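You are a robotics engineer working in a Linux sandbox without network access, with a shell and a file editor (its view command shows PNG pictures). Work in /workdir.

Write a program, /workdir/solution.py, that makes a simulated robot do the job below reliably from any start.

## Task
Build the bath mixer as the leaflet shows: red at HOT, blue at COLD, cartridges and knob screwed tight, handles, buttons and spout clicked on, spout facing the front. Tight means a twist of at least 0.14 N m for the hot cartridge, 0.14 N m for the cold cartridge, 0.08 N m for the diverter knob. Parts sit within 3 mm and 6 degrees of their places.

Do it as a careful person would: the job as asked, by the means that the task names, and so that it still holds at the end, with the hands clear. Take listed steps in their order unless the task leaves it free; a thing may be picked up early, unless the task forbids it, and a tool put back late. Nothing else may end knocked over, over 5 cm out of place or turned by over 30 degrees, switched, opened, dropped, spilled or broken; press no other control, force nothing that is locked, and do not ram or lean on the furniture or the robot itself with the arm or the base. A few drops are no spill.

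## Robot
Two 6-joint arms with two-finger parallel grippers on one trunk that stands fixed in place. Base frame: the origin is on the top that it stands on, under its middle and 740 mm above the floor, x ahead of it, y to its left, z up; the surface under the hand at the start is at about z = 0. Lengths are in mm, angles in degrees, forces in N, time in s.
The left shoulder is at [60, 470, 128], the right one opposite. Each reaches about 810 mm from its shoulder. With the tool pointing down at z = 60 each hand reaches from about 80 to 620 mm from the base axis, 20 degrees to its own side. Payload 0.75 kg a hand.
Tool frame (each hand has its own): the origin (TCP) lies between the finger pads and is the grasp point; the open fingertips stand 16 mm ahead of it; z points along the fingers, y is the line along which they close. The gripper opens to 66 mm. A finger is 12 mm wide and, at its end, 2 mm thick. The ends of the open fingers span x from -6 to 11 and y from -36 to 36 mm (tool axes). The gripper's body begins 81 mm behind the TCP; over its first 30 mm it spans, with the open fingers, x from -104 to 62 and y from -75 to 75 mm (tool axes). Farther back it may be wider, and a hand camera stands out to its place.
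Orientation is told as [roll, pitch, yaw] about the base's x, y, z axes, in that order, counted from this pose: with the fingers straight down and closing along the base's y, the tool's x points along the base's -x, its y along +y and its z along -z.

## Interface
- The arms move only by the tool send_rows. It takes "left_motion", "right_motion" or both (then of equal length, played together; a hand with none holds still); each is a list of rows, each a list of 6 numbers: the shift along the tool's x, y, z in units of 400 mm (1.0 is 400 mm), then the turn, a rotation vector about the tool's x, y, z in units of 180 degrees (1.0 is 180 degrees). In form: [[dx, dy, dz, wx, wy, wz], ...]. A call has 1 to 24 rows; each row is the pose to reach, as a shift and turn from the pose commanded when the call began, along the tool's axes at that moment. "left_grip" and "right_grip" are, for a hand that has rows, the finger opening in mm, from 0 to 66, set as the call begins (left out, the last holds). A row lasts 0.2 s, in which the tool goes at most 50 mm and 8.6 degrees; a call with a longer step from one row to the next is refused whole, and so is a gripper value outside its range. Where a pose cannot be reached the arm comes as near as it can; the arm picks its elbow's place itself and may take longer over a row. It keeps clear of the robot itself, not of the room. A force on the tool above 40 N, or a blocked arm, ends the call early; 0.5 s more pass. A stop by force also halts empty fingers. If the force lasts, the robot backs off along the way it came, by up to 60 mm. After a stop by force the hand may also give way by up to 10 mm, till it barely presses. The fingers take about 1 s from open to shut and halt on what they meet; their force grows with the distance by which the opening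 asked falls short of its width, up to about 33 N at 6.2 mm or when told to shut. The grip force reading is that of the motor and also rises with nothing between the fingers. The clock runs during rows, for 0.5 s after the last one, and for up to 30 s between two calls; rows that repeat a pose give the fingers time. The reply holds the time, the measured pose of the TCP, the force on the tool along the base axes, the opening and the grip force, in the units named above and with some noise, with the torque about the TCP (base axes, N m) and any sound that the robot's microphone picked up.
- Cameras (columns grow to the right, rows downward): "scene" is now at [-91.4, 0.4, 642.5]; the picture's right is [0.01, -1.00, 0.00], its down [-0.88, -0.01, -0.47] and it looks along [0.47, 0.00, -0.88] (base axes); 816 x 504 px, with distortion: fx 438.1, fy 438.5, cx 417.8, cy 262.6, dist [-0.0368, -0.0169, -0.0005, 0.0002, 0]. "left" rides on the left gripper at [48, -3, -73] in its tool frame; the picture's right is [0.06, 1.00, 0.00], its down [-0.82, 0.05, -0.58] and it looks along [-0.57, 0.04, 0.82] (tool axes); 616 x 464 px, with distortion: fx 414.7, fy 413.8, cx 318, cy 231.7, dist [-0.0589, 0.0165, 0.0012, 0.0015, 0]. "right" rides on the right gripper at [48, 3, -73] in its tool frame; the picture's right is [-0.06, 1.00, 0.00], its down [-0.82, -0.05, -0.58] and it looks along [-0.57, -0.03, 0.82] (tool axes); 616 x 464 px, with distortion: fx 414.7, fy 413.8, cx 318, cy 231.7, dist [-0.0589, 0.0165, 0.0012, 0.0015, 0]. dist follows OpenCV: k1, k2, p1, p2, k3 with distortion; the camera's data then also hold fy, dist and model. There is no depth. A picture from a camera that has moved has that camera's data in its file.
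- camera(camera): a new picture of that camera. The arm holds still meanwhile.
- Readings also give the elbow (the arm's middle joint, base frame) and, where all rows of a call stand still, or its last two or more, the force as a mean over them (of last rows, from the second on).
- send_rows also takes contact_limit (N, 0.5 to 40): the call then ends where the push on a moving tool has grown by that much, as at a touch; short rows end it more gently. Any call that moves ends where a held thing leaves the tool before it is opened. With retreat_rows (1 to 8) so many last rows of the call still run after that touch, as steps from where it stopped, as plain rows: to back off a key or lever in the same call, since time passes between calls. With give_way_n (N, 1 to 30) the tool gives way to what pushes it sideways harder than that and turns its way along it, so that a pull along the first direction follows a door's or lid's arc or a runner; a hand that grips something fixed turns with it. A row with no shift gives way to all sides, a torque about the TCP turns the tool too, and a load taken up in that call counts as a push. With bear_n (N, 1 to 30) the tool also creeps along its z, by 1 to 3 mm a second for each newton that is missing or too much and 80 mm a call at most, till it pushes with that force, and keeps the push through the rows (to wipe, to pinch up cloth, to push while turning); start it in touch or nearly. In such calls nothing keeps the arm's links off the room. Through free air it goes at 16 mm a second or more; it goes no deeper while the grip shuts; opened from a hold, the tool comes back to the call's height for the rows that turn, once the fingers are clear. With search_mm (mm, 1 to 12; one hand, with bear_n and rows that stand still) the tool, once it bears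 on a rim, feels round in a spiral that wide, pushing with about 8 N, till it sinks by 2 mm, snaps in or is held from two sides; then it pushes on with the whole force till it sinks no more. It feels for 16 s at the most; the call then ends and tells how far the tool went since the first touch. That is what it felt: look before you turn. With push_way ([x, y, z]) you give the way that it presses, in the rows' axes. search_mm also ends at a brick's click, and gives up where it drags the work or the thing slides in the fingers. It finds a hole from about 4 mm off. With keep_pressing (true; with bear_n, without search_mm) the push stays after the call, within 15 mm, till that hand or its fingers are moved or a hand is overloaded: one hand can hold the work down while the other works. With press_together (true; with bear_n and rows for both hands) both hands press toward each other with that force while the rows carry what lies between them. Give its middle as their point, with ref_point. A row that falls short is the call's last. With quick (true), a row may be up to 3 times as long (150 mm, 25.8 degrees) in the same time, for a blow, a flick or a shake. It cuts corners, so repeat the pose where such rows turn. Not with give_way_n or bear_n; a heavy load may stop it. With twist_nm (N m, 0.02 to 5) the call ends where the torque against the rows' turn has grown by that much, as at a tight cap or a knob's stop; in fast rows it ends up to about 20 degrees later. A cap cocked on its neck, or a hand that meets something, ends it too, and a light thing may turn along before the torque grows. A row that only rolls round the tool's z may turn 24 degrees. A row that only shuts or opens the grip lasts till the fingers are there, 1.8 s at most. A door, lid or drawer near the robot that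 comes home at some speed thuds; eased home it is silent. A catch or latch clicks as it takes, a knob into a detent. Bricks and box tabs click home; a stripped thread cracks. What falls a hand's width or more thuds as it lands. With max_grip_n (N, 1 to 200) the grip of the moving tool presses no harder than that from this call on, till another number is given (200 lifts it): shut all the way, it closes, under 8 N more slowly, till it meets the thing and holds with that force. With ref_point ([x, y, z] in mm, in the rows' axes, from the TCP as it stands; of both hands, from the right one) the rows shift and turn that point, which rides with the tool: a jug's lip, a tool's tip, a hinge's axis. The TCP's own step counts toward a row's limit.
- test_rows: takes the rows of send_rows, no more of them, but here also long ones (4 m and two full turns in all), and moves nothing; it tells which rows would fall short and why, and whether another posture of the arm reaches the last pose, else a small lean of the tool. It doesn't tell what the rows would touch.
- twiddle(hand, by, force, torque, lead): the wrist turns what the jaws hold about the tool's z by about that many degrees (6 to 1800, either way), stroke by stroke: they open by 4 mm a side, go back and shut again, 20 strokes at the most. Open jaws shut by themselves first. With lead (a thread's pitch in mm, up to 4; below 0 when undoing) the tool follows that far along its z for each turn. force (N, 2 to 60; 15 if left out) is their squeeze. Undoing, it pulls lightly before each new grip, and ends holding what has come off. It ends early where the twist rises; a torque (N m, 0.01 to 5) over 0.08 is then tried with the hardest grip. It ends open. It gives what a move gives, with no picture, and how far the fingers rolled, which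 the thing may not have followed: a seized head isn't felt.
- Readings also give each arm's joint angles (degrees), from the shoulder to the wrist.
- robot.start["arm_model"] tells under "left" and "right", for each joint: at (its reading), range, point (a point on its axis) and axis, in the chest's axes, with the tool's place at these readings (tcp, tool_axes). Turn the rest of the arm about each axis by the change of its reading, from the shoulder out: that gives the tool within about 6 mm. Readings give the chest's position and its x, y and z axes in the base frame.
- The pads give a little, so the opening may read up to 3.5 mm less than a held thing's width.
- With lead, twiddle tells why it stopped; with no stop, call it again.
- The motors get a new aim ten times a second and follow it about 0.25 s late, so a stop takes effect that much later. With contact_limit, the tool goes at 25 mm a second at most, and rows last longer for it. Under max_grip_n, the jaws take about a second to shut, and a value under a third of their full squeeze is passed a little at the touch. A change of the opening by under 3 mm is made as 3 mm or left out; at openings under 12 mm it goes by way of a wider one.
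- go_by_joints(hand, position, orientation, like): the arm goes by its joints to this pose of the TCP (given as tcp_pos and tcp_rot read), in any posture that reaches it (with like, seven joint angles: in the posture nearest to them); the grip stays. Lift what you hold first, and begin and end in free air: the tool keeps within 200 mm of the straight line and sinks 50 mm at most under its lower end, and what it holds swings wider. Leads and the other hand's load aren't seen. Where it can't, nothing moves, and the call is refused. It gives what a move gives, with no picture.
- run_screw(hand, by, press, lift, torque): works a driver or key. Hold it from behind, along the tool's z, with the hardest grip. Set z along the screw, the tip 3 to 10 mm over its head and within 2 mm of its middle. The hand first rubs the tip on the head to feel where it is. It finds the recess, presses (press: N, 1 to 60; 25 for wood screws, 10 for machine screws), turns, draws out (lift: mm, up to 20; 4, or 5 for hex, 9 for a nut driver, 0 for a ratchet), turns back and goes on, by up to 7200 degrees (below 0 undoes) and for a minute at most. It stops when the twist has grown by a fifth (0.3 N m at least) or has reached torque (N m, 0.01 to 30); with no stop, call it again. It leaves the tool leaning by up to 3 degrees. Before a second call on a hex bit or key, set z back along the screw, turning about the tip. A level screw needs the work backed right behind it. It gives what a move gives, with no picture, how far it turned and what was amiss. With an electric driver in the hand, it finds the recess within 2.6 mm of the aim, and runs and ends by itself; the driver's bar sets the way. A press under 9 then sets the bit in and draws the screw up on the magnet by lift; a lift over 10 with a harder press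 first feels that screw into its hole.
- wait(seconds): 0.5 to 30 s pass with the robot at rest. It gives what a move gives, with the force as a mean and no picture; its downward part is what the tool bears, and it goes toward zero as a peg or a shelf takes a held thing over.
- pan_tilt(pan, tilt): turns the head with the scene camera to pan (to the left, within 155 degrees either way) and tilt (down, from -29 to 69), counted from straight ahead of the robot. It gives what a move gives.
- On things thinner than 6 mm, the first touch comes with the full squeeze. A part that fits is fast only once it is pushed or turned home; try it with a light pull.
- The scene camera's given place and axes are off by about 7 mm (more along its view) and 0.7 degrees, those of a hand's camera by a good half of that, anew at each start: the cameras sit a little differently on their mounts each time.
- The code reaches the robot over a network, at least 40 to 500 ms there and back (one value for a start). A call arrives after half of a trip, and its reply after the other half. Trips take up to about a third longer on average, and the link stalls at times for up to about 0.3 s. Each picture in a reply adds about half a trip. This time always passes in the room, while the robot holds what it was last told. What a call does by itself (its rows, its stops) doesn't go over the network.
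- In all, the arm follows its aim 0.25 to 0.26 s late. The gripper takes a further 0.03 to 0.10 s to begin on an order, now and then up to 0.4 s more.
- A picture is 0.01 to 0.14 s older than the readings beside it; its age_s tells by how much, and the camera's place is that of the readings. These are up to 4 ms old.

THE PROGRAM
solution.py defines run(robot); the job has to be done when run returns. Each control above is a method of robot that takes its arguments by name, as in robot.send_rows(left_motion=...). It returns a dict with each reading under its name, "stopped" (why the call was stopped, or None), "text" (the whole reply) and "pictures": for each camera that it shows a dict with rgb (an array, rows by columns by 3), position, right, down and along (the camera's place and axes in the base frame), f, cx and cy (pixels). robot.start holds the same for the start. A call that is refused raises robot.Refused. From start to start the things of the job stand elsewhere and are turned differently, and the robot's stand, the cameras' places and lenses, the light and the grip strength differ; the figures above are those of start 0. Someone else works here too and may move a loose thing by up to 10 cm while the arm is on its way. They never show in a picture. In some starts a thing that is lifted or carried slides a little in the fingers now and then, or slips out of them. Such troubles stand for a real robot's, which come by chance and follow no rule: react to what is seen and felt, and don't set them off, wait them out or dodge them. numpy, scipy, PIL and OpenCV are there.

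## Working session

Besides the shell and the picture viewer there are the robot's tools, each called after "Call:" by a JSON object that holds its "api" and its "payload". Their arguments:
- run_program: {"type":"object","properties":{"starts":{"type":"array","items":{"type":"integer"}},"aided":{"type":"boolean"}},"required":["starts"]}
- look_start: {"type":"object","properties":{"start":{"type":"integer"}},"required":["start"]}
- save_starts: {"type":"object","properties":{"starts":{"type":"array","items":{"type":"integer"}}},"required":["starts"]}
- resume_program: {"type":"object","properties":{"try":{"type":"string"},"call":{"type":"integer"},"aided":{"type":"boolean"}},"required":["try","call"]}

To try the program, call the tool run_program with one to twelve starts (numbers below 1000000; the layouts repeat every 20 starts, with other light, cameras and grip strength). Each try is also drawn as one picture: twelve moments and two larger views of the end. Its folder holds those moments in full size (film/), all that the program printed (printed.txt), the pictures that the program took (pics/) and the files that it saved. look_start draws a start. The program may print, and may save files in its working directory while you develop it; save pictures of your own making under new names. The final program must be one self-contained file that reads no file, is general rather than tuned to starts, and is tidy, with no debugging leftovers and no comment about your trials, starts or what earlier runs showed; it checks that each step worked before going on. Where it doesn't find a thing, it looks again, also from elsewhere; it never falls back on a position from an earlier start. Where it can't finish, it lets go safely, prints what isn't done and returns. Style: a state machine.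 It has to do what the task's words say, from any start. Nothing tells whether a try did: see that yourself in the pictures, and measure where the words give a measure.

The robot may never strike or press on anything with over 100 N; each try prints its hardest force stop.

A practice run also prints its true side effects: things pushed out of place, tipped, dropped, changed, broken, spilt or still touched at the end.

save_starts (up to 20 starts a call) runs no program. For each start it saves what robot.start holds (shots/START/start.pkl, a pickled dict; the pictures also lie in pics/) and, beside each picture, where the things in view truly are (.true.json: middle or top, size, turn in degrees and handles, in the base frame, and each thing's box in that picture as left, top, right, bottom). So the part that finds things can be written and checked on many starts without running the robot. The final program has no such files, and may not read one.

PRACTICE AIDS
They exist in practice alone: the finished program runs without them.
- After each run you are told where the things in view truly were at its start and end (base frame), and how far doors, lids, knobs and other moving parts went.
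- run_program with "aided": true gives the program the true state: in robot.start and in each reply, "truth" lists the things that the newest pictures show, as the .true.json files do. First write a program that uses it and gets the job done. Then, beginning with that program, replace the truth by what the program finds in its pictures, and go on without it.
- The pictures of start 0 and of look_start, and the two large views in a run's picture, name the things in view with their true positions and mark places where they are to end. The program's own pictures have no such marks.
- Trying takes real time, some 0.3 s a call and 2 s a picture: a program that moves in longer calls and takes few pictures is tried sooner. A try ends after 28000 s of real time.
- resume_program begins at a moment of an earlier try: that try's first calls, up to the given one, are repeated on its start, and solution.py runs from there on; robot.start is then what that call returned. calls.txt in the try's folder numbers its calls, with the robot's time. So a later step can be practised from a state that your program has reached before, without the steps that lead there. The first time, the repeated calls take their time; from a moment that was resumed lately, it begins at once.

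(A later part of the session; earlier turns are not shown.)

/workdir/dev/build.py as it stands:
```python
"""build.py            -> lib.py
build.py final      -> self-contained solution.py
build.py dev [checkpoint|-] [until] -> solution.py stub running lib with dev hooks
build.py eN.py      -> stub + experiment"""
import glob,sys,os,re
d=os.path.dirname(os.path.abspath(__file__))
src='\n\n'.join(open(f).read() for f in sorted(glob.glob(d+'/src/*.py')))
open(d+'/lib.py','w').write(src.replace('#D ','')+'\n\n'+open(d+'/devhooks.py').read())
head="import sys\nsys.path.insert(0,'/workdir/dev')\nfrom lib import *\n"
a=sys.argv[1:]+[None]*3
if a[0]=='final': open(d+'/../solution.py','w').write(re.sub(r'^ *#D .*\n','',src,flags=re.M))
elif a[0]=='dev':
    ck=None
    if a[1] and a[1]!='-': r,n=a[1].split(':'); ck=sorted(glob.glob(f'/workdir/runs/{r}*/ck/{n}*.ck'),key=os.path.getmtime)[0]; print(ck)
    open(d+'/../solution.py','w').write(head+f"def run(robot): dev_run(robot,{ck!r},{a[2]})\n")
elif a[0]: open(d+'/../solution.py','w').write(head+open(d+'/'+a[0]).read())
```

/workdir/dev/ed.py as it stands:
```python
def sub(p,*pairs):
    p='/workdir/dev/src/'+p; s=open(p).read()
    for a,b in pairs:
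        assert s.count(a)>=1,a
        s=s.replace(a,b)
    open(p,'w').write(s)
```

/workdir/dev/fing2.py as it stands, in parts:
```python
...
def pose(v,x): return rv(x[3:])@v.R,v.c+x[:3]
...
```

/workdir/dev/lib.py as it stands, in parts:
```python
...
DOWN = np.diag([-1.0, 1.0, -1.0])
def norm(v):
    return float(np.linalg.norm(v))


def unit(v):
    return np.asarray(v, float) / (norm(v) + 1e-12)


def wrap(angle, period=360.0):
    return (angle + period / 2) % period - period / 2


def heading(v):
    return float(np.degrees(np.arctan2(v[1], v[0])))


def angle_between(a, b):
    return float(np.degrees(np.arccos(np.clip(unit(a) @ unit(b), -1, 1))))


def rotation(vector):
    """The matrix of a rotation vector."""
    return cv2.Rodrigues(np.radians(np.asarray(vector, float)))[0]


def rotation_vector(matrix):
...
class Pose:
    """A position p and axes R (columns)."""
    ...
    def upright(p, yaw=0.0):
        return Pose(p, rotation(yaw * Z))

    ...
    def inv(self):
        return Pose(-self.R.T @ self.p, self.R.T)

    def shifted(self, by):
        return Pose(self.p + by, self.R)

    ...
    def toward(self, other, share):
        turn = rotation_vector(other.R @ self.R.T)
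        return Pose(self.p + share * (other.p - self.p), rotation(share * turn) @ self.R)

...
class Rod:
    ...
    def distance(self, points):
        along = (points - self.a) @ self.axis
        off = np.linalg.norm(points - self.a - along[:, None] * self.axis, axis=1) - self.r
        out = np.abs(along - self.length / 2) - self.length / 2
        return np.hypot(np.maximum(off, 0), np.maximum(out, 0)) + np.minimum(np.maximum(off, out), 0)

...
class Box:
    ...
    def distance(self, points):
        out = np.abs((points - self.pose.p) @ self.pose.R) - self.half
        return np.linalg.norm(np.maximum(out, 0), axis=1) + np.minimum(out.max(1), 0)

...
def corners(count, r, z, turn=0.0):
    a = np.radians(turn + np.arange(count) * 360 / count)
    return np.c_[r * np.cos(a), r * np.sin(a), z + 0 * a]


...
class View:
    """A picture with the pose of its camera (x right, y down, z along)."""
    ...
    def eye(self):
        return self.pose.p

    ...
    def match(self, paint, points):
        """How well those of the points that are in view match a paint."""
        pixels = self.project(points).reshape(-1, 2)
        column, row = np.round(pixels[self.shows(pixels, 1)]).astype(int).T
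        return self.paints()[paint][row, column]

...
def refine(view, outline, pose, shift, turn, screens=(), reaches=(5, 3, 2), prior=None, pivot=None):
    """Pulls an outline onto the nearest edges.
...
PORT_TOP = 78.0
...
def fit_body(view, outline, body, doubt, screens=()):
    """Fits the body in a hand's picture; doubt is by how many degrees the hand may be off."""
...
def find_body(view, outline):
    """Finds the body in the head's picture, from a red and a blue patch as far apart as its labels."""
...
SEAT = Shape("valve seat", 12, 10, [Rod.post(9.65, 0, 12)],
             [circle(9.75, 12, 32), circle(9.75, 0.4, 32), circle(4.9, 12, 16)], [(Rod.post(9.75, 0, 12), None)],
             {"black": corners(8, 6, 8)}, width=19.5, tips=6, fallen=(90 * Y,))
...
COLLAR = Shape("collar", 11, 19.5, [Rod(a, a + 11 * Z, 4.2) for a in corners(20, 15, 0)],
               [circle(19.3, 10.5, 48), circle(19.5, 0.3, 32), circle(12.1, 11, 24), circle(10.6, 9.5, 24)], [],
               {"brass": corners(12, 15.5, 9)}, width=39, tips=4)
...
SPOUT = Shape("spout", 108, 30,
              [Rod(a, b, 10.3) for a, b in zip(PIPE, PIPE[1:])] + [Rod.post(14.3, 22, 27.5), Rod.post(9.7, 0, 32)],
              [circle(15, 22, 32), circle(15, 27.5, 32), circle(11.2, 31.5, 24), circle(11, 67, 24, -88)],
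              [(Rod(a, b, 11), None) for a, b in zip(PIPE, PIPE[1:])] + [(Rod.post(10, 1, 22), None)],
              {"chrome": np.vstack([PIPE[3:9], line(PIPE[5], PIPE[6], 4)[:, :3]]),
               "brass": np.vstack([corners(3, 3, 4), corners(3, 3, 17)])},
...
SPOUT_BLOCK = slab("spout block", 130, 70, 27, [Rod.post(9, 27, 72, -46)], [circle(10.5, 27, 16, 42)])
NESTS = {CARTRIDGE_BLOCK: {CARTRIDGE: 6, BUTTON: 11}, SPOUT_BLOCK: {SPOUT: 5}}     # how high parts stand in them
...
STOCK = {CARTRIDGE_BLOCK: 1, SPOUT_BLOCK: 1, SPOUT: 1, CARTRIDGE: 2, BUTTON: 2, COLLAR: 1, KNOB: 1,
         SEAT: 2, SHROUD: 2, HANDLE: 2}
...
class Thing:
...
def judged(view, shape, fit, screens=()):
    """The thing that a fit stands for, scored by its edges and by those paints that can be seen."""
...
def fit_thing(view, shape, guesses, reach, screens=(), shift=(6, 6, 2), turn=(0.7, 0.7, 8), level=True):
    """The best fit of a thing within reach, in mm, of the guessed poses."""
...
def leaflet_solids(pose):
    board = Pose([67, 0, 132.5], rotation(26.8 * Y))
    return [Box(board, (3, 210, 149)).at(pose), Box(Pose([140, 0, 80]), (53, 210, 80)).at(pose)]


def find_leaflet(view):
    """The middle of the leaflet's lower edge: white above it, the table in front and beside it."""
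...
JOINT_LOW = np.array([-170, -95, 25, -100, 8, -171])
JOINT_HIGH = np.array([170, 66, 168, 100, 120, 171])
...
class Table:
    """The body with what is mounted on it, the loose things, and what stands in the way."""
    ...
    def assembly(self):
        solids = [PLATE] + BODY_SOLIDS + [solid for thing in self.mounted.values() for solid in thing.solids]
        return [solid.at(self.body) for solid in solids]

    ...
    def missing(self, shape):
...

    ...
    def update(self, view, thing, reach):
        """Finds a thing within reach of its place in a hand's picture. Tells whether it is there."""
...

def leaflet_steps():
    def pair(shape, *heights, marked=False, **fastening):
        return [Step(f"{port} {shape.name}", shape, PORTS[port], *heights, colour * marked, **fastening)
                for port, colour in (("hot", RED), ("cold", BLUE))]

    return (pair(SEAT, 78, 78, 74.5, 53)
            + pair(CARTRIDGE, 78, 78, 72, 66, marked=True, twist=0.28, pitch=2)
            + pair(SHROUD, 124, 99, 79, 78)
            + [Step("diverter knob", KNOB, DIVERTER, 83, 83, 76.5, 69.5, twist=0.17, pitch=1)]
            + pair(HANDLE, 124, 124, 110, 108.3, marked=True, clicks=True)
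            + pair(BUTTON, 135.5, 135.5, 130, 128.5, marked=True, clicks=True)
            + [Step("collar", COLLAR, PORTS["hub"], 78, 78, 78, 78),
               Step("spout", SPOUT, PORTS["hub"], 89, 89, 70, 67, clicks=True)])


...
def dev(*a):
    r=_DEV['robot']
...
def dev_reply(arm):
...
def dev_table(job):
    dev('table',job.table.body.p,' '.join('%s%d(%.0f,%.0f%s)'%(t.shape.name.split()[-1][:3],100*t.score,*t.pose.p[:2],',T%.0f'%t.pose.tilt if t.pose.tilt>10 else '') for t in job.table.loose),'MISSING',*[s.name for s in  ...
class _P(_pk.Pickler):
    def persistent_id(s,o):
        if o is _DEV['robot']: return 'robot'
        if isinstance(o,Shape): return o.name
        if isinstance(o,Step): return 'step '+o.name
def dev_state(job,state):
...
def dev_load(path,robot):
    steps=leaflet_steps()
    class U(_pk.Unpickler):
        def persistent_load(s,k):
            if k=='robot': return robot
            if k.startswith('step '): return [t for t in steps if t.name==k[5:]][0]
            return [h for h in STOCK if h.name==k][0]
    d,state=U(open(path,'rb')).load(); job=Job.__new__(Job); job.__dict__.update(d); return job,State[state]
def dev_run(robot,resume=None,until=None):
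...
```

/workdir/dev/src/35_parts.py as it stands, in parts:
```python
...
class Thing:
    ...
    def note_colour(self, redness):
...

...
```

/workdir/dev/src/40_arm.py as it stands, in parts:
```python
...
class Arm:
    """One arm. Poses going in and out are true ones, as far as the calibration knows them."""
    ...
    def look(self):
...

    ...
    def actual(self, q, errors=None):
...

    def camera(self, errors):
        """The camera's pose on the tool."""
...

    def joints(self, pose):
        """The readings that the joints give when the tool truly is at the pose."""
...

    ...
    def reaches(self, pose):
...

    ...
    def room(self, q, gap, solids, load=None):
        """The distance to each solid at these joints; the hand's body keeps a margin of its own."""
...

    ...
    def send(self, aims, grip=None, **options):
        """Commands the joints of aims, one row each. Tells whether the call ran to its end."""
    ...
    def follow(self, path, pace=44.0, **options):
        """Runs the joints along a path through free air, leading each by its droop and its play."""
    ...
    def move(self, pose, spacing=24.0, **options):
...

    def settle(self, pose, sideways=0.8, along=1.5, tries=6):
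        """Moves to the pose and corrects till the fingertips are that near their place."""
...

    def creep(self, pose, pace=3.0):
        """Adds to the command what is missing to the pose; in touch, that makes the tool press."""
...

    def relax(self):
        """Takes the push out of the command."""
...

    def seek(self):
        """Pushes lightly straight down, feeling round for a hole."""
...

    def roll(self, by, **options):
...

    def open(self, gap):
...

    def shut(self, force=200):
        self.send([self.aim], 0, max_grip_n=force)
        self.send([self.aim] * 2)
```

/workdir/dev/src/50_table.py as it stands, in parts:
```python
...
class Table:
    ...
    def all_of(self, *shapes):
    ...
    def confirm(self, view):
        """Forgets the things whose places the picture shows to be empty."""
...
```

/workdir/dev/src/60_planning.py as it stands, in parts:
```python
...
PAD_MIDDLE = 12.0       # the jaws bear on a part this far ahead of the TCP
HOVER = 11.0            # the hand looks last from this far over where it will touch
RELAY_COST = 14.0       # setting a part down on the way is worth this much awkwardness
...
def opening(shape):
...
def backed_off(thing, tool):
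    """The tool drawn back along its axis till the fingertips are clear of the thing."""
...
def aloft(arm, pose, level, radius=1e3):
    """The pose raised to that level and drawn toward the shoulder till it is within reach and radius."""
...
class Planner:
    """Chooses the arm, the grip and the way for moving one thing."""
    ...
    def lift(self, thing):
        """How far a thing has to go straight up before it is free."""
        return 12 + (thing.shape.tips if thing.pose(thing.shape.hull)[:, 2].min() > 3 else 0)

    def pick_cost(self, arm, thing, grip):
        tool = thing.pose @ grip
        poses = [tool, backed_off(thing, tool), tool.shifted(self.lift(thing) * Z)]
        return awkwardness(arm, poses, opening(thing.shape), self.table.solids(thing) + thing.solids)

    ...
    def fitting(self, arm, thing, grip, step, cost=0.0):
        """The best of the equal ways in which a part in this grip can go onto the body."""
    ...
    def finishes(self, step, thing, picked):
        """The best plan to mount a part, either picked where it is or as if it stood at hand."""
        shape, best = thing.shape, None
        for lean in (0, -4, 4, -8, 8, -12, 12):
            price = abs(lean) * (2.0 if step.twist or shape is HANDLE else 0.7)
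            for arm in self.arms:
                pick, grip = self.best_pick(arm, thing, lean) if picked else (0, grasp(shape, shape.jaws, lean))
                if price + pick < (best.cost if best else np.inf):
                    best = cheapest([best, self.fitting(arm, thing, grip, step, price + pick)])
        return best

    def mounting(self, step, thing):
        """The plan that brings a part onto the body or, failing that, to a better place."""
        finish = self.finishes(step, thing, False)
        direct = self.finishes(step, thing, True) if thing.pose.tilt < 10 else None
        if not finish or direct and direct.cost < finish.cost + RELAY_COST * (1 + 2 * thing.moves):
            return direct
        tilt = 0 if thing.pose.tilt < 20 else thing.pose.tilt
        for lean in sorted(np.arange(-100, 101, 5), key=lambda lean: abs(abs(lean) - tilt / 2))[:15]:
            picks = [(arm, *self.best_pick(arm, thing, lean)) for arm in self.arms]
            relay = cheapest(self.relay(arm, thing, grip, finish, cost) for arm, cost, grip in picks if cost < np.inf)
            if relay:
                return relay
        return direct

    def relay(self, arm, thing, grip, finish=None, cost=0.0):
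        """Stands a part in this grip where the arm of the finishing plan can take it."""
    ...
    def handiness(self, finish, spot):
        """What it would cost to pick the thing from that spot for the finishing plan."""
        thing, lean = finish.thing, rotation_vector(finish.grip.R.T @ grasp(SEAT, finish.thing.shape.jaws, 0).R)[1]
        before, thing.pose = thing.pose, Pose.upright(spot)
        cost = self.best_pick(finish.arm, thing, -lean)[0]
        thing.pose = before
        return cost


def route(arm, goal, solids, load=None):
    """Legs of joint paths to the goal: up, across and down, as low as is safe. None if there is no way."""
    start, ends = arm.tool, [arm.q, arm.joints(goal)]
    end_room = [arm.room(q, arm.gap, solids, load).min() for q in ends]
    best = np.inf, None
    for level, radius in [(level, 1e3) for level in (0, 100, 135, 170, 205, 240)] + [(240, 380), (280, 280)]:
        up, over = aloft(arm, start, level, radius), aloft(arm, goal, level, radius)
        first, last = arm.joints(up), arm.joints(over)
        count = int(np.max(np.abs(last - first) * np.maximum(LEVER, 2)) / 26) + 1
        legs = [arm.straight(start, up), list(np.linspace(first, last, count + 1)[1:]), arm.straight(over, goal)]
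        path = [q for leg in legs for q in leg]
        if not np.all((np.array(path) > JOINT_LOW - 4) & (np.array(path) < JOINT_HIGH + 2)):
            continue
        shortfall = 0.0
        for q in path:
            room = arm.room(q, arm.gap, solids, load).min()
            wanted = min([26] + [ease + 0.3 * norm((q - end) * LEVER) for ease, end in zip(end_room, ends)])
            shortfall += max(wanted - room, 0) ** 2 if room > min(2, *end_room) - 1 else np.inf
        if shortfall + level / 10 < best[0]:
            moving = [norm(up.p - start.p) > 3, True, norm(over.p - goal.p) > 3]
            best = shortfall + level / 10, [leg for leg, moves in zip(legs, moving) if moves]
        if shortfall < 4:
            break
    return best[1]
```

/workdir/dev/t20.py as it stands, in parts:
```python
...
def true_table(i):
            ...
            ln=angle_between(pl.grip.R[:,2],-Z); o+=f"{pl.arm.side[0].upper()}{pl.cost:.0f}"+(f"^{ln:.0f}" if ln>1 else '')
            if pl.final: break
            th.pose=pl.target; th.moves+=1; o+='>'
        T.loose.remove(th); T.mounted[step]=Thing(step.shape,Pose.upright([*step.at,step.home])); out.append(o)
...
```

```bash
cd /workdir/dev; python3 - <<'EOF'
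import sys; sys.path.insert(0,'/workdir/dev')
from ed import sub
s=open('src/60_planning.py').read()
a=s.index('        thing, lean = finish.thing, rotation_vector'); b=s.index('def route(')
s=s[:a]+'''        thing, before, costs = finish.thing, finish.thing.pose, []
        for yaw in np.arange(0, 360, 30):
            thing.pose = Pose.upright(spot, yaw)
            costs.append(self.pick_cost(finish.arm, thing, finish.grip))
        thing.pose = before
        return min(costs)


'''+s[b:]
open('src/60_planning.py','w').write(s)
sub('60_planning.py',("""        return 12 + (thing.shape.tips if thing.pose(thing.shape.hull)[:, 2].min() > 3 else 0)
""","""        plumb = thing.middle * [1, 1, 0] + np.arange(0, 160, 2)[:, None] * Z
        under = np.min([solid.distance(plumb) for solid in self.table.solids(thing)], axis=0) < 2
        return max(plumb[under, 2].max() - thing.pose(thing.shape.hull)[:, 2].min(), 0) + 12
"""),
("""    def pick_cost(self, arm, thing, grip):
        tool = thing.pose @ grip
        poses = [tool, backed_off(thing, tool), tool.shifted(self.lift(thing) * Z)]""","""    def pick_cost(self, arm, thing, grip):
        tool = thing.pose @ grip
        poses = [tool, backed_off(thing, tool), tool.shifted(28 * Z)]"""))
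EOF
cat > src/70_job.py <<'EOF'
# ---------------------------------------------------------------- the job

class State(Enum):
    SURVEY = auto()         # find the body and the leaflet with the head camera
    CALIBRATE = auto()      # learn each arm's errors from pictures of the body
    SEARCH = auto()         # find the loose things with the head camera
    SCOUT = auto()          # look for a missing part with the hand cameras
    CHOOSE = auto()         # take the next step of the leaflet, a part and a plan for it
    APPROACH = auto()       # go over the part and find it with the hand camera
    GRASP = auto()
    CARRY = auto()
    SET_DOWN = auto()       # stand it on the table for the other arm or another grip
    INSERT = auto()
    SCREW = auto()
    PRESS = auto()          # press it home in the grip
    PUSH = auto()           # press it home with the fingertips
    CHECK = auto()          # let go and see that the part is home
    FINISH = auto()
    END = auto()


class Trouble(Exception):
    """Something did not work; the state tells where to go on."""

    def __init__(self, what, state):
        super().__init__(what)
        self.state = state


HEAD_VIEWS = ((0, 58), (25, 55), (-25, 55), (0, 45), (55, 62), (-55, 62), (0, 69))
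MOST_TROUBLES = 10          # in one step
SCREW_GRIP = 15             # N; the jaws slip on a part before its thread can come to harm
MOST_PUSH = 32              # N


class Job:
    def __init__(self, robot):
        self.robot = robot
        self.arms = [Arm(robot, "left"), Arm(robot, "right")]
        self.table = Table([arm.chain.shoulder for arm in self.arms])
        self.planner = Planner(self.table, self.arms)
        self.steps = LEAFLET
        self.plan = None
        self.held = None            # the pose of the thing in the hand, in the tool's frame
        self.fast = False           # this step's part is screwed tight or has clicked
        self.parked = set()
        self.troubles = 0

    def run(self, state=State.SURVEY):
        while state is not State.END:
            #D state = dev_state(self, state)
            try:
                state = getattr(self, state.name.lower())()
            except (Trouble, self.robot.Refused) as trouble:
                print(f"{self.step.name if self.step else 'end'}: {trouble}")
                self.troubles += 1
                state = getattr(trouble, "state", State.SEARCH)
                if self.troubles > MOST_TROUBLES:
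                    state = State.FINISH if self.troubles < MOST_TROUBLES + 4 else State.END
        undone = [step.name for step in self.steps if step not in self.table.mounted]
        print("Not done: " + ", ".join(undone) if undone else "The mixer is built.")

    @property
    def step(self):
        return next((step for step in self.steps if step not in self.table.mounted), None)

    @property
    def arm(self):
        return self.plan.arm

    @property
    def thing(self):
        return self.plan.thing

    def candidates(self):
        """The loose parts that may do for this step, the likeliest first."""
        step = self.step
        side = self.table.body.R[:, 1] * np.sign(step.at[1])
        things = [thing for thing in self.table.all_of(step.shape) if thing.colour != -step.colour or not step.colour]
        return sorted(things, key=lambda thing: (-abs(thing.colour), -thing.moves, -thing.redness * step.colour,
                                                 -thing.pose.p @ side))

    # ---- getting about

    def travel(self, arm, goal):
        """Takes an arm to a pose, after the other one has made way."""
        for other in self.arms:
            if other is not arm:
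                self.park(other)
        self.parked.discard(arm)
        self.go(arm, goal)

    def go(self, arm, goal):
        carrying = self.held is not None and arm is self.arm
        load = self.held(self.thing.shape.hull) if carrying else None
        solids = self.table.solids() + [solid for other in self.arms if other is not arm for solid in other.solids()]
        legs = route(arm, goal, solids, load)
        if legs is None:
            arm.move(aloft(arm, arm.tool, min(arm.tool.p[2] + 40, 260)))
            raise Trouble("no free way for the arm", State.SEARCH)
        for leg in legs:
            if not arm.follow(leg, 32 if carrying else 44):
                stop = arm.reply["stopped"]
                #D dev_reply(arm)
                self.feel_held()
                raise Trouble(f"the arm was {stop}", State.SEARCH)

    def park(self, arm):
        if arm not in self.parked:
            side = np.sign(arm.chain.shoulder[1])
            self.go(arm, Pose(arm.chain.shoulder + [110, 190 * side, 110], rotation(60 * side * Z) @ DOWN))
            self.parked.add(arm)

    # ---- looking

    def head_views(self):
        """Pictures of the head camera from one direction after another, set right by the body in them."""
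        for arm in self.arms:
            self.park(arm)
        for pan, tilt in HEAD_VIEWS:
            self.robot.pan_tilt(pan=pan, tilt=tilt)
            view = View(self.robot.camera(camera="scene")["pictures"]["scene"])
            view.screens = [solid for arm in self.arms for solid in arm.solids()]
            fit = find_body(view, self.table.assembly_outline)
            #D dev('head', fit.pose.p, fit.pose.yaw, fit.support, fit.count)
            if fit.support > 0.4:
                moved = norm((fit.pose.p - self.table.body.p)[:2]) > 14
                if moved or abs(wrap(fit.pose.yaw - self.table.body.yaw)) > 3:
                    self.table.body = Pose.upright(fit.pose.p * [1, 1, 0], fit.pose.yaw)
                view.pose = view.pose.shifted(self.table.body.p - fit.pose.p)
                yield view

    def sight_body(self, view):
        """The body as a hand's picture shows it, level, and true at the place of this step."""
        body, outline = self.table.body, self.table.assembly_outline
        at = np.array([*self.step.at, self.step.entry])
        for doubt in (1, 3):
            fit = fit_body(view, outline, body, doubt, view.screens)
            fit = refine(view, outline, fit.pose, 3 * doubt, 0.3 * doubt, view.screens, (2,), body)
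            #D dev('body', fit.pose(at) - body(at), wrap(fit.pose.yaw - body.yaw), fit.support, fit.count)
            if fit.support > 0.45 and fit.count > 40:
                seen = Pose.upright(fit.pose(at), fit.pose.yaw) @ Pose(-at)
                self.table.body = Pose(seen.p * [1, 1, 0], seen.R)
                return seen
        self.arm.move(self.arm.tool.shifted(self.clearance() * Z), 10)
        raise Trouble("the body is not where it was", State.SEARCH)

    def clearance(self):
        """How far the hand has to go up for its part to be clear of the place of this step."""
        return 0 if self.held is None else max(self.plan.step.over + HOVER - (self.arm.tool @ self.held).p[2], 0)

    def sight_held(self, margin=0.1):
        """Measures how the thing lies in the hand. Gives the picture."""
        arm, shape = self.arm, self.thing.shape
        self.feel_held()
        view = arm.look()
        pose, view.pose = view.pose, arm.camera(arm.errors)
        screens = [solid.at(arm.tool.inv()) for solid in self.table.assembly()[1:] + [
            block.solids[0] for block in self.table.all_of(*NESTS)] if solid.distance(view.eye[None])[0] > 0]
        kept = judged(view, shape, refine(view, shape.outline, self.held, 0.3, 0.3, screens, (2,)))
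        for slides, pitches, reach in (((-3, 0, 3), (0,), 7), ((-8, -4, 0, 4, 8), (-24, -16, -8, 0, 8, 16, 24), 10)):
            guesses = [self.held.turned(rotation(pitch * Y), PAD_MIDDLE * Z).shifted(slide * Z)
                       for slide in slides for pitch in pitches]
            seen = fit_thing(view, shape, guesses, reach, screens, (3, 1, 4), (1, 3, 3), level=False)
            #D dev('held', seen.pose.p - self.held.p, rotation_vector(seen.pose.R @ self.held.R.T), seen.support, kept.support, seen.score, seen.redness, arm.gap)
            if seen.support > max(0.4, kept.support + margin):
                self.held, kept, margin = seen.pose, seen, 0.1
            if kept.support > 0.55:
                break
        self.thing.note_colour(kept.redness)
        view.pose, view.screens = pose, shape.at(arm.tool @ self.held)
        return view

    def sight_target(self):
        """Looks at the held part and at its place. Gives the tool's pose that sets it there."""
        plan, view = self.plan, self.sight_held()
        if plan.step is NESTING:
            block = self.table.all_of(SPOUT_BLOCK)[0]
            if not self.table.update(view, block, 15):
                self.arm.move(self.arm.tool.shifted(self.clearance() * Z), 10)
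                raise Trouble("the block is not where it was", State.SEARCH)
            host, yaw = block.pose, plan.target.yaw
        else:
            yaw = plan.target.yaw - self.table.body.yaw
            host = self.sight_body(view)
            yaw += host.yaw
        plan.target = Pose.upright(host([*plan.step.at, plan.step.rest]), yaw)
        return plan.target @ self.held.inv()

    # ---- handling

    def feel_held(self):
        """Raises a trouble if the thing has left the hand."""
        if self.held is None:
            return
        if self.arm.reply["stopped"]:
            self.arm.pause()
        if self.arm.gap < self.thing.shape.width - 7:
            over_place = self.plan.step is self.step and norm((self.arm.tool.p - self.plan.target.p)[:2]) < 20
            self.held, self.table.carried, self.table.spilt = None, [], True
            raise Trouble("the part slipped out of the hand", State.CHECK if over_place else State.SEARCH)

    def take(self, thing, grip):
        """Goes down on a thing that the hand stands over, and grips it."""
        arm, tool = self.arm, thing.pose @ grip
        arm.settle(backed_off(thing, tool), 2, 6, 2)
        arm.move(tool @ Pose(-4 * Z), 12)
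        arm.settle(tool)
        #D dev('at grasp', (tool.inv() @ arm.tool).p)
        arm.shut()
        #D dev('grip', arm.gap, arm.reply[arm.side + '_gripper_force'])
        if not -6 < arm.gap - thing.shape.width < 5:
            gap = arm.gap
            self.let_go(thing.pose)
            raise Trouble(f"the jaws closed to {gap:.0f} mm", State.CHOOSE)
        self.held = arm.tool.inv() @ thing.pose
        self.held.p[1] = grip.inv().p[1]
        self.table.loose.remove(thing)
        self.table.carried = [thing]

    def let_go(self, pose):
        """Leaves the thing at that pose and draws the hand back."""
        arm, thing = self.arm, self.thing
        arm.relax()
        arm.open(thing.shape.width + 14)
        thing.pose, self.held, self.table.carried = pose, None, []
        if thing not in self.table.loose:
            self.table.loose.append(thing)
        clear = backed_off(thing, arm.tool)
        arm.move(clear if (clear.p - arm.tool.p)[2] > 0 else arm.tool, 12)

    def lower(self, tool, touch=None):
        """Lowers the tool to that pose or till it bears lightly; it lines up over the height touch first."""
        arm = self.arm

        def height():
            return arm.tool.p[2] - tool.p[2]

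        if touch is not None:
            if height() > touch + HOVER + 6:
                arm.move(tool.shifted((touch + HOVER + 2) * Z), 8)
            for _ in range(6):
                if height() < touch + (7 if norm((arm.tool.p - tool.p)[:2]) < 0.5 else 3):
                    break
                arm.creep(arm.tool.toward(tool.shifted((height() - 3) * Z), 0.8))
            #D dev('lined up', arm.tool.p - tool.p - touch * Z)
        excess = 0.0
        while height() > 0.5 and excess < 9:
            before, down = height(), min(height() + 1.5, 11 - excess)
            if not arm.creep(tool.shifted((before - down) * Z)):
                break
            excess = max(excess + down - (before - height()), 0)
            #D dev('lowered', arm.tool.p - tool.p, excess, arm.push)
        self.feel_held()

    def press_down(self):
        """Pushes ever harder, till the part clicks or the push is as hard as it may be."""
        arm = self.arm
        for _ in range(9):
            if self.clicked() or arm.push > (MOST_PUSH if self.step.clicks else 12):
                break
            if not arm.creep(arm.tool.shifted(-6 * Z)):
                break
            #D dev('press', arm.tool.p - (self.plan.target @ self.plan.grip).p, arm.reply[arm.side + '_wrist_force'], arm.gap, arm.sounds)
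        self.fast = self.clicked()

    def clicked(self):
        return self.step.clicks and "snap" in self.arm.sounds

    def regrip(self, tool, roll):
        """Opens, rolls back to that angle about the axis of the tool at this pose, and grips again."""
        arm = self.arm
        arm.open(self.step.shape.width + 13)
        arm.roll(roll - arm.q[5])
        axis = tool(PAD_MIDDLE * Z)
        tool = arm.actual(np.r_[arm.joints(tool)[:5], roll])
        arm.settle(tool.shifted(axis - tool(PAD_MIDDLE * Z)), 1.2, 2.2, 3)
        arm.shut(SCREW_GRIP)

    def tighten(self, friction):
        """Turns on in small steps. Tells whether the twist has grown to what is wanted."""
        arm = self.arm
        for _ in range(14):
            if arm.twist - friction >= self.step.twist or arm.aim[5] > 168:
                break
            arm.roll(3)
            #D dev('tighten', arm.q[5], arm.twist, friction, arm.gap)
        return arm.twist - friction >= self.step.twist

    # ---- the states

    def survey(self):
        for view in self.head_views():
            leaflet = find_leaflet(view)
            self.table.leaflet = leaflet_solids(leaflet) if leaflet else []
            return State.CALIBRATE
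        raise Trouble("the mixer body is not in sight", State.SURVEY)

    def calibrate(self):
        body = self.table.body
        for arm in self.arms:
            arm.sightings = []
            out = (body.p - arm.chain.shoulder) * [1, 1, 0]
            radius = min(norm(out) - 70, 460)
            for back, height, turn, doubt in ((0, 200, 0, 5), (120, 170, 15, 2)):
                place = arm.chain.shoulder * [1, 1, 0] + unit(out) * (radius - back) + height * Z
                self.travel(arm, Pose(place, rotation((heading(out) + turn) * Z) @ DOWN))
                fit = fit_body(arm.look(), self.table.assembly_outline, body, doubt)
                #D dev('calibrate', fit.pose.p - body.p, fit.support, fit.count)
                if fit.support < 0.45:
                    raise Trouble("the hand camera does not find the body", State.SURVEY)
                arm.calibrate(fit, body)
        return State.SEARCH

    def search(self):
        if not all(arm.sightings for arm in self.arms):
            return State.SURVEY
        for count, view in enumerate(self.head_views()):
            self.table.confirm(view)
            self.table.survey(view)
            #D dev_table(self)
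            enough = self.held is not None or self.candidates()
            if enough and (count >= 2 or not any(self.table.missing(shape) for shape in STOCK)):
                break
        self.feel_held()
        return State.CHOOSE if self.held is not None or self.candidates() else State.SCOUT

    def scout(self):
        for arm in self.arms:
            out = heading(self.table.body.p - arm.chain.shoulder)
            inward = -np.sign(arm.chain.shoulder[1])
            for turn, radius in ((0, 440), (22, 330), (-22, 440), (-48, 340), (0, 220)):
                bearing = rotation((out + turn * inward) * Z)
                self.travel(arm, Pose(arm.chain.shoulder * [1, 1, 0] + bearing @ [radius, 0, 210], bearing @ DOWN))
                self.table.survey(arm.look(), [self.step.shape])
                #D dev_table(self)
                if self.candidates():
                    return State.CHOOSE
        self.table.refuted, self.table.spilt = [], True
        self.troubles += 3
        raise Trouble("the part is not in sight", State.SEARCH)

    def choose(self):
        step = self.step
        if step is None:
            return State.FINISH
        if self.held is not None:
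            self.plan_for_held()
            return State.CARRY
        if not self.candidates():
            return State.SEARCH
        self.plan_for(self.candidates()[0])
        return State.APPROACH

    def plan_for(self, thing):
        plan = self.planner.mounting(self.step, thing)
        if plan is None:
            self.forget(thing)
            raise Trouble("no hand can take the part", State.SEARCH)
        self.plan = plan
        #D dev_plan(self)

    def plan_for_held(self):
        arm, thing, step, grip = self.arm, self.thing, self.step, self.held.inv()
        wanted = thing.colour != -step.colour or not step.colour
        plan = self.planner.fitting(arm, thing, grip, step) if wanted and thing.pose.tilt < 20 else None
        plan = plan or self.planner.relay(arm, thing, grip, self.planner.finishes(step, thing, False))
        if plan is None:
            raise Trouble("no place for the part in the hand", State.SEARCH)
        self.plan = plan
        #D dev_plan(self)

    def forget(self, thing):
        self.table.loose.remove(thing)
        self.table.refuted.append(thing)

    def approach(self):
        arm, thing = self.arm, self.thing
        hover = backed_off(thing, thing.pose @ self.plan.grip)
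        self.travel(arm, aloft(arm, hover, hover.p[2] + 45))
        arm.open(opening(thing.shape))
        view = arm.look()
        if not self.table.update(view, thing, 22):
            self.forget(thing)
            raise Trouble("the part is not where it was", State.SEARCH)
        if thing not in self.candidates()[:1]:
            return State.CHOOSE
        self.plan_for(thing)
        return State.GRASP if self.arm is arm else State.APPROACH

    def grasp(self):
        arm, thing, grip = self.arm, self.thing, self.plan.grip
        self.travel(arm, backed_off(thing, thing.pose @ grip))
        if not self.table.update(arm.look(), thing, 6):
            raise Trouble("the part is not under the hand", State.APPROACH)
        if thing not in self.candidates():
            return State.CHOOSE
        lift = self.planner.lift(thing)
        self.take(thing, grip)
        arm.move(arm.tool.shifted(lift * Z), 12)
        self.sight_held(-0.05)
        return State.CARRY

    def carry(self):
        slid = self.plan.grip @ self.held
        if (norm(slid.p) > 3.5 or norm(rotation_vector(slid.R)) > 5
                or self.plan.step is self.step and self.thing.colour == -self.step.colour != 0):
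            self.plan_for_held()
        arm, plan = self.arm, self.plan
        height = (plan.step.over - plan.step.rest if plan.step else 8) + HOVER
        self.travel(arm, aloft(arm, plan.target.shifted(height * Z) @ self.held.inv(), 0))
        return State.INSERT if plan.step else State.SET_DOWN

    def set_down(self):
        target = self.plan.target
        self.sight_held()
        self.lower(target.shifted(-1.5 * Z) @ self.held.inv(), 1.5)
        self.thing.moves += 1
        self.let_go(Pose((self.arm.tool @ self.held).p * [1, 1, 0] + target.p * Z, target.R))
        return State.CHOOSE if self.troubles <= MOST_TROUBLES else State.FINISH

    def insert(self):
        arm, step = self.arm, self.plan.step
        depth, self.fast, arm.sounds = step.entry - step.rest, False, ""
        for _ in range(3):
            tool = self.sight_target()
            above = tool.shifted((step.over + HOVER - step.rest) * Z)
            if norm((above.p - arm.tool.p)[:2]) < 4 and norm(rotation_vector(above.R @ arm.tool.R.T)) < 3:
                break
            if not arm.reaches(above) or not arm.reaches(tool):
                raise Trouble("the place is out of reach in this grip", State.CHOOSE)
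            arm.settle(above, 1.5, 4, 2)
        self.lower(tool, depth)
        for last in (False, True):
            tool = self.sight_target()
            short = arm.tool.p[2] - tool.p[2]
            #D dev('inserted', arm.tool.p - tool.p, arm.sounds)
            if short < 2.6 or self.clicked() or last and short < depth - 8:
                break
            if last:
                arm.relax()
                arm.move(arm.tool.shifted(self.clearance() * Z), 10)
                raise Trouble(f"the part stopped {short:.0f} mm short", State.INSERT)
            arm.seek()
            #D dev_reply(arm)
            self.lower(tool)
        if step is NESTING:
            self.let_go(self.plan.target.shifted((step.home - step.rest) * Z))
            return State.CHOOSE
        return State.SCREW if step.twist else State.PRESS if step.clicks else State.CHECK

    def screw(self):
        arm, step, shape = self.arm, self.step, self.step.shape
        start, turned, frictions = self.plan.target @ self.plan.grip, 0.0, []
        arm.relax()
        arm.shut(SCREW_GRIP)
        while turned < (step.rest - step.home) / step.pitch * 360 + 700 and arm.gap > shape.width - 5:
            before = arm.q[5]
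            free = arm.roll(140 - arm.aim[5], twist_nm=0.12)
            turned += arm.q[5] - before
            #D dev('stroke', turned, arm.twist, arm.tool.p - start.p, arm.gap, arm.reply['stopped'] and 'stopped')
            if free:
                frictions.append(arm.twist)
            elif self.tighten(float(np.clip(np.median(frictions or [0]), 0, 0.08))):
                self.fast = True
                break
            sunk = min(turned / 360 * step.pitch, self.plan.target.p[2] - step.home)
            back = shape.period * ((arm.q[5] + 165) // shape.period)
            self.regrip(start.shifted(-(sunk + 0.5) * Z), arm.q[5] - back)
        self.plan.target = Pose.upright(self.plan.target.p, (arm.tool @ self.held).yaw)
        return State.CHECK

    def press(self):
        self.press_down()
        return State.CHECK

    def push(self):
        arm, thing = self.arm, self.thing
        gap, height = thing.shape.crown
        arm.open(gap)
        self.lower(thing.pose.shifted((height - thing.shape.tips) * Z) @ self.plan.grip, 0)
        self.press_down()
        return State.CHECK

    def check(self):
        arm, step, thing, shape = self.arm, self.step, self.thing, self.step.shape
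        self.let_go(self.plan.target)
        view = arm.look()
        view.screens = thing.solids
        body = self.sight_body(view)
        home = Pose.upright(body([*step.at, step.home]), thing.pose.yaw)
        seen = sight_on_body(view, step, home, self.table.assembly())
        #D dev('check', seen and seen.pose.p - home.p, seen and wrap(seen.pose.yaw - body.yaw, shape.period or 1), seen and seen.support, seen and seen.score, seen and seen.redness, self.fast)
        if seen is None:
            self.table.loose.remove(thing)
            self.table.spilt = True
            raise Trouble("the part is not on the body", State.SEARCH)
        thing.pose = self.plan.target = seen.pose
        aside, high = norm((seen.pose.p - home.p)[:2]), seen.pose.p[2] - home.p[2]
        askew = abs(wrap(seen.pose.yaw - body.yaw, shape.period)) if step.clicks and shape.period else 0
        if aside > 2.6 or askew > 5 or high > step.entry - step.home - 2 > 0:
            raise Trouble(f"the part is {aside:.0f} mm aside, {high:.0f} mm high, {askew:.0f} degrees askew",
                          State.CHOOSE)
        if step.twist and (high > 2.6 or not self.fast):
            self.take(thing, self.plan.grip)
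            raise Trouble("the part is not screwed home", State.SCREW)
        if high > 2.6 or step.clicks and not self.fast:
            raise Trouble("the part is not pressed home", State.PUSH if shape.crown else State.CHOOSE)
        self.table.loose.remove(thing)
        self.table.mounted[step] = Thing(shape, Pose.upright([*step.at, step.home], seen.pose.yaw - body.yaw))
        self.troubles = 0
        print(f"{step.name}: mounted")
        return State.CHOOSE

    def finish(self):
        if self.held is not None:
            self.arm.move(self.arm.tool.shifted(self.planner.lift(self.thing) * Z), 10)
            self.plan = self.planner.relay(self.arm, self.thing, self.held.inv()) or self.plan
            return State.CARRY if self.plan.step in (None, NESTING) else State.END
        for arm in self.arms:
            self.park(arm)
        return State.END


def sight_on_body(view, step, home, screens):
    """The part of a step where it has been let go, at its home or above it; None if it is not there."""
    rises = np.arange(0, step.entry - step.home + 3, 3) if step.shape is not SEAT else np.arange(18, 28, 3)
    reach, shift = (6, (4, 4, 1)) if step.shape is COLLAR else (2, (0.7, 0.7, 4))
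    seen = fit_thing(view, step.shape, [home.shifted(rise * Z) for rise in rises], reach, screens, shift)
    if seen.support > 0.55 if step.shape is SEAT else seen.support > 0.4:
        return seen
    bore = home(corners(12, 6, PORT_TOP - step.home - 2))
    return Thing(SEAT, home) if step.shape is SEAT and np.sum(view.match("black", bore)) > 9 else None


def run(robot):
    Job(robot).run()
EOF
python3 - <<'EOF'
import sys; sys.path.insert(0,'/workdir/dev')
from ed import sub
sub('40_arm.py',("""        self.send([self.aim], 0, max_grip_n=force)
        self.send([self.aim] * 2)
""","""        self.send([self.aim], 0, max_grip_n=force)
        self.pause()

    def pause(self):
        self.send([self.aim] * 3)
"""))
s=open('devhooks.py').read()
s=s.replace("steps=leaflet_steps()","steps=LEAFLET+[NESTING]")
s=s.replace("class _P(","""def dev_plan(job):
    plan=job.plan; dev('plan',plan.arm.side,plan.step and plan.step.name,plan.cost,plan.thing.pose.p,plan.target.p,plan.arm.joints(plan.thing.pose@plan.grip).round(),plan.arm.joints(plan.target@plan.grip).round(),'lean',angle_between(plan.grip.R[:,2],-Z))
class _P(""")
s=s.replace("job.__dict__.update(d); return","job.__dict__.update(d); _upgrade(job); return")
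s+='''
def _upgrade(job):
    d=job.__dict__; d.pop('step',None); d.pop('thing',None); d.setdefault('fast',False)
    t=job.table.__dict__
    if 'carried' not in t:
        t.update(carried=[],refuted=[],spilt=False)
        if job.plan: job.plan.step=job.step if job.plan.final else None
        if job.held is not None: job.table.loose.remove(job.thing); job.table.carried=[job.thing]
    for a in job.arms: a.__dict__.setdefault('sounds',''); a.__dict__.setdefault('push',0)
'''
open('devhooks.py','w').write(s)
s=open('t20.py').read().replace('leaflet_steps()','LEAFLET').replace('if pl.final: break','if pl.step is step: break').replace("th.moves+=1; o+='>'","th.moves+=1; o+='>'+('nest%.0f'%pl.target.yaw if pl.step else '')")
open('t20.py','w').write(s)
EOF
python3 build.py; python3 -m pyflakes lib.py 2>/dev/null | head; python3 t20.py 1 5 7 8 13
```

```text
1 [370. -50.] sea:L10 sea:L2>R10 car:L1 car:L1>R1 shr:L0 shr:R3^4 kno:R8 han:L5 han:L10>R5 but:L10 but:L9>R2 col:R2 spo:R3^45>nest0R4 11s
5 [320.  50.] sea:L11 sea:L14^4 car:L1 car:L12^4 shr:L0 shr:R0 kno:R1>L1 han:L5 han:L10>R5 but:L10 but:L9>R1 col:R7^4 spo:R12^45>nest-129R3>nest21R5>nest21R5>nest21 10s
7 [ 370. -100.] sea:L20^8 sea:L4^15>R10 car:L11^4 car:L1>R1 shr:L6^8 shr:R0 kno:R1 han:L18^4 han:R5 but:L18^8 but:L9>R2 col:R2 spo:R21^45>nest-17R4 11s
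8 [370.   0.] sea:L10 sea:R11 car:L1 car:L2>R1 shr:L0 shr:L1>R0 kno:R19^8 han:L5 han:L10>R5 but:L10 but:L9>R2 col:R3 spo:R16^12 11s
13 [320. -50.] sea:L10 sea:L2>R10 car:L1 car:L2>R1 shr:L0 shr:R0 kno:R2 han:L5 han:R8 but:L10 but:L8>R1 col:R2 spo:R4 11s
```

```bash
cd /workdir/dev; python3 - <<'EOF'
import sys; sys.path.insert(0,'/workdir/dev')
from ed import sub
sub('60_planning.py',("for lean in (0, -4, 4, -8, 8, -12, 12):","for lean in sorted(range(-24, 25, 4), key=abs):"),
("        if not finish or direct and direct.cost < finish.cost + RELAY_COST * (1 + 2 * thing.moves):","        patience = np.inf if thing.shape is SPOUT else RELAY_COST * (1 + 2 * thing.moves)\n        if not finish or direct and direct.cost < finish.cost + patience:"))
EOF
python3 build.py; (python3 t20.py 0 1 2 3 4 5 6 7 8 9 > /tmp/a.txt &  python3 t20.py 10 11 12 13 14 15 16 17 18 19 > /tmp/b.txt; wait); cat /tmp/a.txt /tmp/b.txt
```

```text
0 [ 320. -100.] sea:L11 sea:R21^12 car:L1 car:L1>R1 shr:R0 shr:R0 kno:R2 han:L7 han:L10>R5 but:L12 but:L9>R2 col:R3 spo:R4 19s
1 [370. -50.] sea:L10 sea:L2>R10 car:L1 car:L1>R1 shr:L0 shr:R3^4 kno:R8 han:L5 han:L10>R5 but:L10 but:L9>R2 col:R2 spo:R3^45>nest0R4 18s
2 [370. -50.] sea:L10 sea:L1>R10 car:L1 car:L1>R1 shr:L0 shr:L1>R0 kno:R1 han:L5 han:L10>R5 but:L10 but:L9>R2 col:R4 spo:R4 19s
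3 [320.   0.] sea:L10 sea:R10 car:L1 car:L2>R1 shr:L0 shr:L1>R0 kno:R3 han:L5 han:L10>R5 but:L10 but:L9>R1 col:R2 spo:R7 17s
4 [370. -50.] sea:L11 sea:L9^15>R11 car:L1 car:L1>R1 shr:L1 shr:R0 kno:R1 han:L5 han:L10>R5 but:L10 but:L9>R2 col:R2 spo:R7 17s
5 [320.  50.] sea:L11 sea:L14^4 car:L1 car:L12^4 shr:L0 shr:R0 kno:R1>L1 han:L5 han:L10>R5 but:L10 but:L9>R1 col:R7^4 spo:R12^45>nest-129R3>nest21R5>nest21R5>nest21 17s
6 [ 320. -100.] sea:L10 sea:L1>R10 car:L1 car:L1>R1 shr:L6^4 shr:R0 kno:R1 han:L7 han:L10>R5 but:L12 but:L10>R2 col:R2 spo:R4 19s
7 [ 370. -100.] sea:L20^8 sea:L4^15>R10 car:L11^4 car:L1>R1 shr:L6^8 shr:R0 kno:R1 han:L18^4 han:R5 but:L18^8 but:L9>R2 col:R2 spo:R21^45>nest-17R4 18s
8 [370.   0.] sea:L10 sea:R11 car:L1 car:L2>R1 shr:L0 shr:L1>R0 kno:R19^8 han:L5 han:L10>R5 but:L10 but:L9>R2 col:R3 spo:R16^12 19s
9 [370. -50.] sea:L10 sea:L1>R10 car:L1 car:L1>R1 shr:L10^12 shr:R0 kno:R1 han:L5 han:L10>R5 but:L10 but:L9>R2 col:R13^10>R2 spo:R4 20s
10 [370.   0.] sea:L10 sea:L1>R11 car:L1 car:L1>R1 shr:L0 shr:L3^15>R0 kno:R19^8 han:L5 han:L10>R5 but:L10 but:L9>R2 col:R3 spo:R15^12 21s
11 [ 370. -150.] sea:L24^12 sea:R11 car:L2>R1 car:L2>R1 shr:L1>R0 shr:R8^8 kno:R12^4 han:L10>R5 han:L10>R5 but:L9>R1 but:L9>R2 col:R2 spo:R7 20s
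12 [370. -50.] sea:L11 sea:L2>R11 car:L1 car:L1>R1 shr:L0 shr:L1>R0 kno:R1 han:L5 han:L10>R5 but:L10 but:L9>R2 col:R2 spo:R4 19s
13 [320. -50.] sea:L10 sea:L2>R10 car:L1 car:L2>R1 shr:L0 shr:R0 kno:R2 han:L5 han:R8 but:L10 but:L8>R1 col:R2 spo:R4 18s
14 [370. -50.] sea:L11 sea:R10 car:L1 car:L2>R1 shr:L0 shr:R0 kno:R4 han:L5 han:L10>R5 but:L10 but:L9>R2 col:R2 spo:R4 17s
15 [370. -50.] sea:L10 sea:L1>R10 car:L1 car:L1>R1 shr:L0 shr:L1>R0 kno:R1 han:L5 han:R8 but:L10 but:L9>R2 col:R2 spo:R4 19s
16 [ 370. -100.] sea:L14 sea:L4^15>R11 car:L11^4 car:L2>R1 shr:L6^8 shr:R0 kno:R1 han:L18^4 han:R5 but:L18^8 but:L9>R2 col:R2 spo:R7 17s
17 [370. -50.] sea:L10 sea:L5^5>R10 car:L1 car:L1>R1 shr:L0 shr:R0 kno:R1 han:L5 han:L10>R5 but:L10 but:L9>R2 col:R2 spo:R4 18s
18 [370.   0.] sea:L10 sea:L1>R10 car:L1 car:L1>R1 shr:L0 shr:L1>R0 kno:R20^8 han:L5 han:L10>R5 but:L10 but:L9>R1 col:L3 spo:R15^12 21s
19 [370. -50.] sea:L10 sea:L6^10>R10 car:L1 car:L1>R1 shr:L0 shr:L1>R0 kno:R1 han:L5 han:L10>R5 but:L10 but:L9>R2 col:R2 spo:R4 21s
```

```bash
cd /workdir/dev; cat > t23.py <<'EOF'
from t20 import *
arms,T=true_table(5); P=Planner(T,arms); arm=arms[1]
for step in LEAFLET[:-1]:
    th=T.all_of(step.shape)[0]; T.loose.remove(th); T.mounted[step]=Thing(step.shape,Pose.upright([*step.at,step.home]))
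step=LEAFLET[-1]; th=T.all_of(SPOUT)[0]
target=T.body@Pose.upright([*step.at,step.rest],0)
for yaw in range(0,360,15):
  out=[]
  for lean in range(-48,49,6):
    g=grasp(SPOUT,yaw,lean); tool=target@g
    J=np.array([arm.joints(tool),arm.joints(tool.shifted(30*Z))]); ok=np.all((J>JOINT_LOW)&(J<JOINT_HIGH))
    if not ok: out.append('   .   '); continue
    r1=arm.room(J[0],36,T.solids(th)).min(); r2=arm.room(J[0],36,SPOUT.at(target)).min()
    out.append('%3.0f/%-3.0f'%(r1,r2))
  print('%3d'%yaw,*out)
EOF
python3 t23.py
```

```text
  0  16/-8   16/-8   16/-6   17/-8   17/-8   17/-8     .       .       .       .       .       .       .       .       .       .       .   
 15  16/-8   16/-7   16/-12  17/-11  17/-9   17/-9   18/-6     .       .       .       .       .       .       .       .       .       .   
 30  14/-6   14/-7   15/-4   16/-8   17/-8   17/-9   18/-7     .       .       .       .       .       .       .       .       .       .   
 45   3/-4    6/-4   10/-4   14/-4   17/-6   17/-3   18/-4     .       .       .       .       .       .       .       .       .       .   
 60  -5/-7   -5/-5   -2/-7    7/-4    9/-6   15/-5   18/-6   18/-8     .       .       .       .       .       .       .       .       .   
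 75 -15/-1   -9/-6   -7/-8   -6/-5    3/-8   12/-4   18/-8   18/-7     .       .       .       .       .       .       .       .       .   
 90  -8/8    -8/3    -6/-1   -6/-7    3/-8   12/-4   18/-7     .       .       .       .       .       .       .       .       .       .   
105 -15/8    -9/7    -7/2    -6/-2    3/-2   12/-7   18/-7     .       .       .       .       .       .       .       .       .       .   
120  -5/8    -5/8    -2/5     7/1     9/-2   15/-3   18/-5     .       .       .       .       .       .       .       .       .       .   
135   3/8     6/8    10/7    14/4    17/1    17/-2     .       .       .       .       .       .       .       .       .       .       .   
150    .       .       .       .       .       .       .       .       .       .       .       .       .       .       .       .       .   
165    .       .       .       .       .       .       .       .       .       .       .       .       .     17/-6   17/-9   16/-9   16/-7 
180    .       .       .       .       .       .       .       .       .       .     18/8    18/3    17/-4   17/-8   17/-8   16/-8   16/-6 
195    .       .       .       .       .       .       .       .       .       .     18/-3   18/-5   17/-8   17/-6   17/-9   16/-9   16/-7 
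210    .       .       .       .       .       .       .       .       .     18/-9   18/-4   18/-7   16/-6   15/-7   15/-8   14/-5   13/-7 
225    .       .       .       .       .       .       .       .       .     18/-4   18/-6   17/-4   12/-4    8/-5    4/-4    2/-4    3/-3 
240    .       .       .       .       .       .       .       .       .       .       .       .       .       .       .      1/-9   -2/-5 
255    .       .       .       .       .       .       .       .       .     18/-4   18/-7   18/-7   17/-4   11/-7    6/-3    0/2    -5/7  
270    .       .       .       .       .       .       .       .       .     18/-7   18/-4   18/-7   17/-4   10/1     2/6    -0/8    -7/8  
285    .       .       .       .       .       .       .       .       .     18/-7   18/-4   18/-2   17/-0   11/4     6/8     0/8    -5/8  
300    .       .       .       .       .       .       .       .       .       .     18/-3   18/-1   17/3    13/7     6/8     1/8    -2/8  
315    .       .       .       .       .       .       .       .       .       .       .     17/2    12/6     8/8     4/8     2/8     3/8  
330    .       .       .       .       .       .       .       .       .       .       .       .       .       .       .       .       .   
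345  16/-8   16/-7   16/-12  17/-11    .       .       .       .       .       .       .       .       .       .       .       .       .   
```

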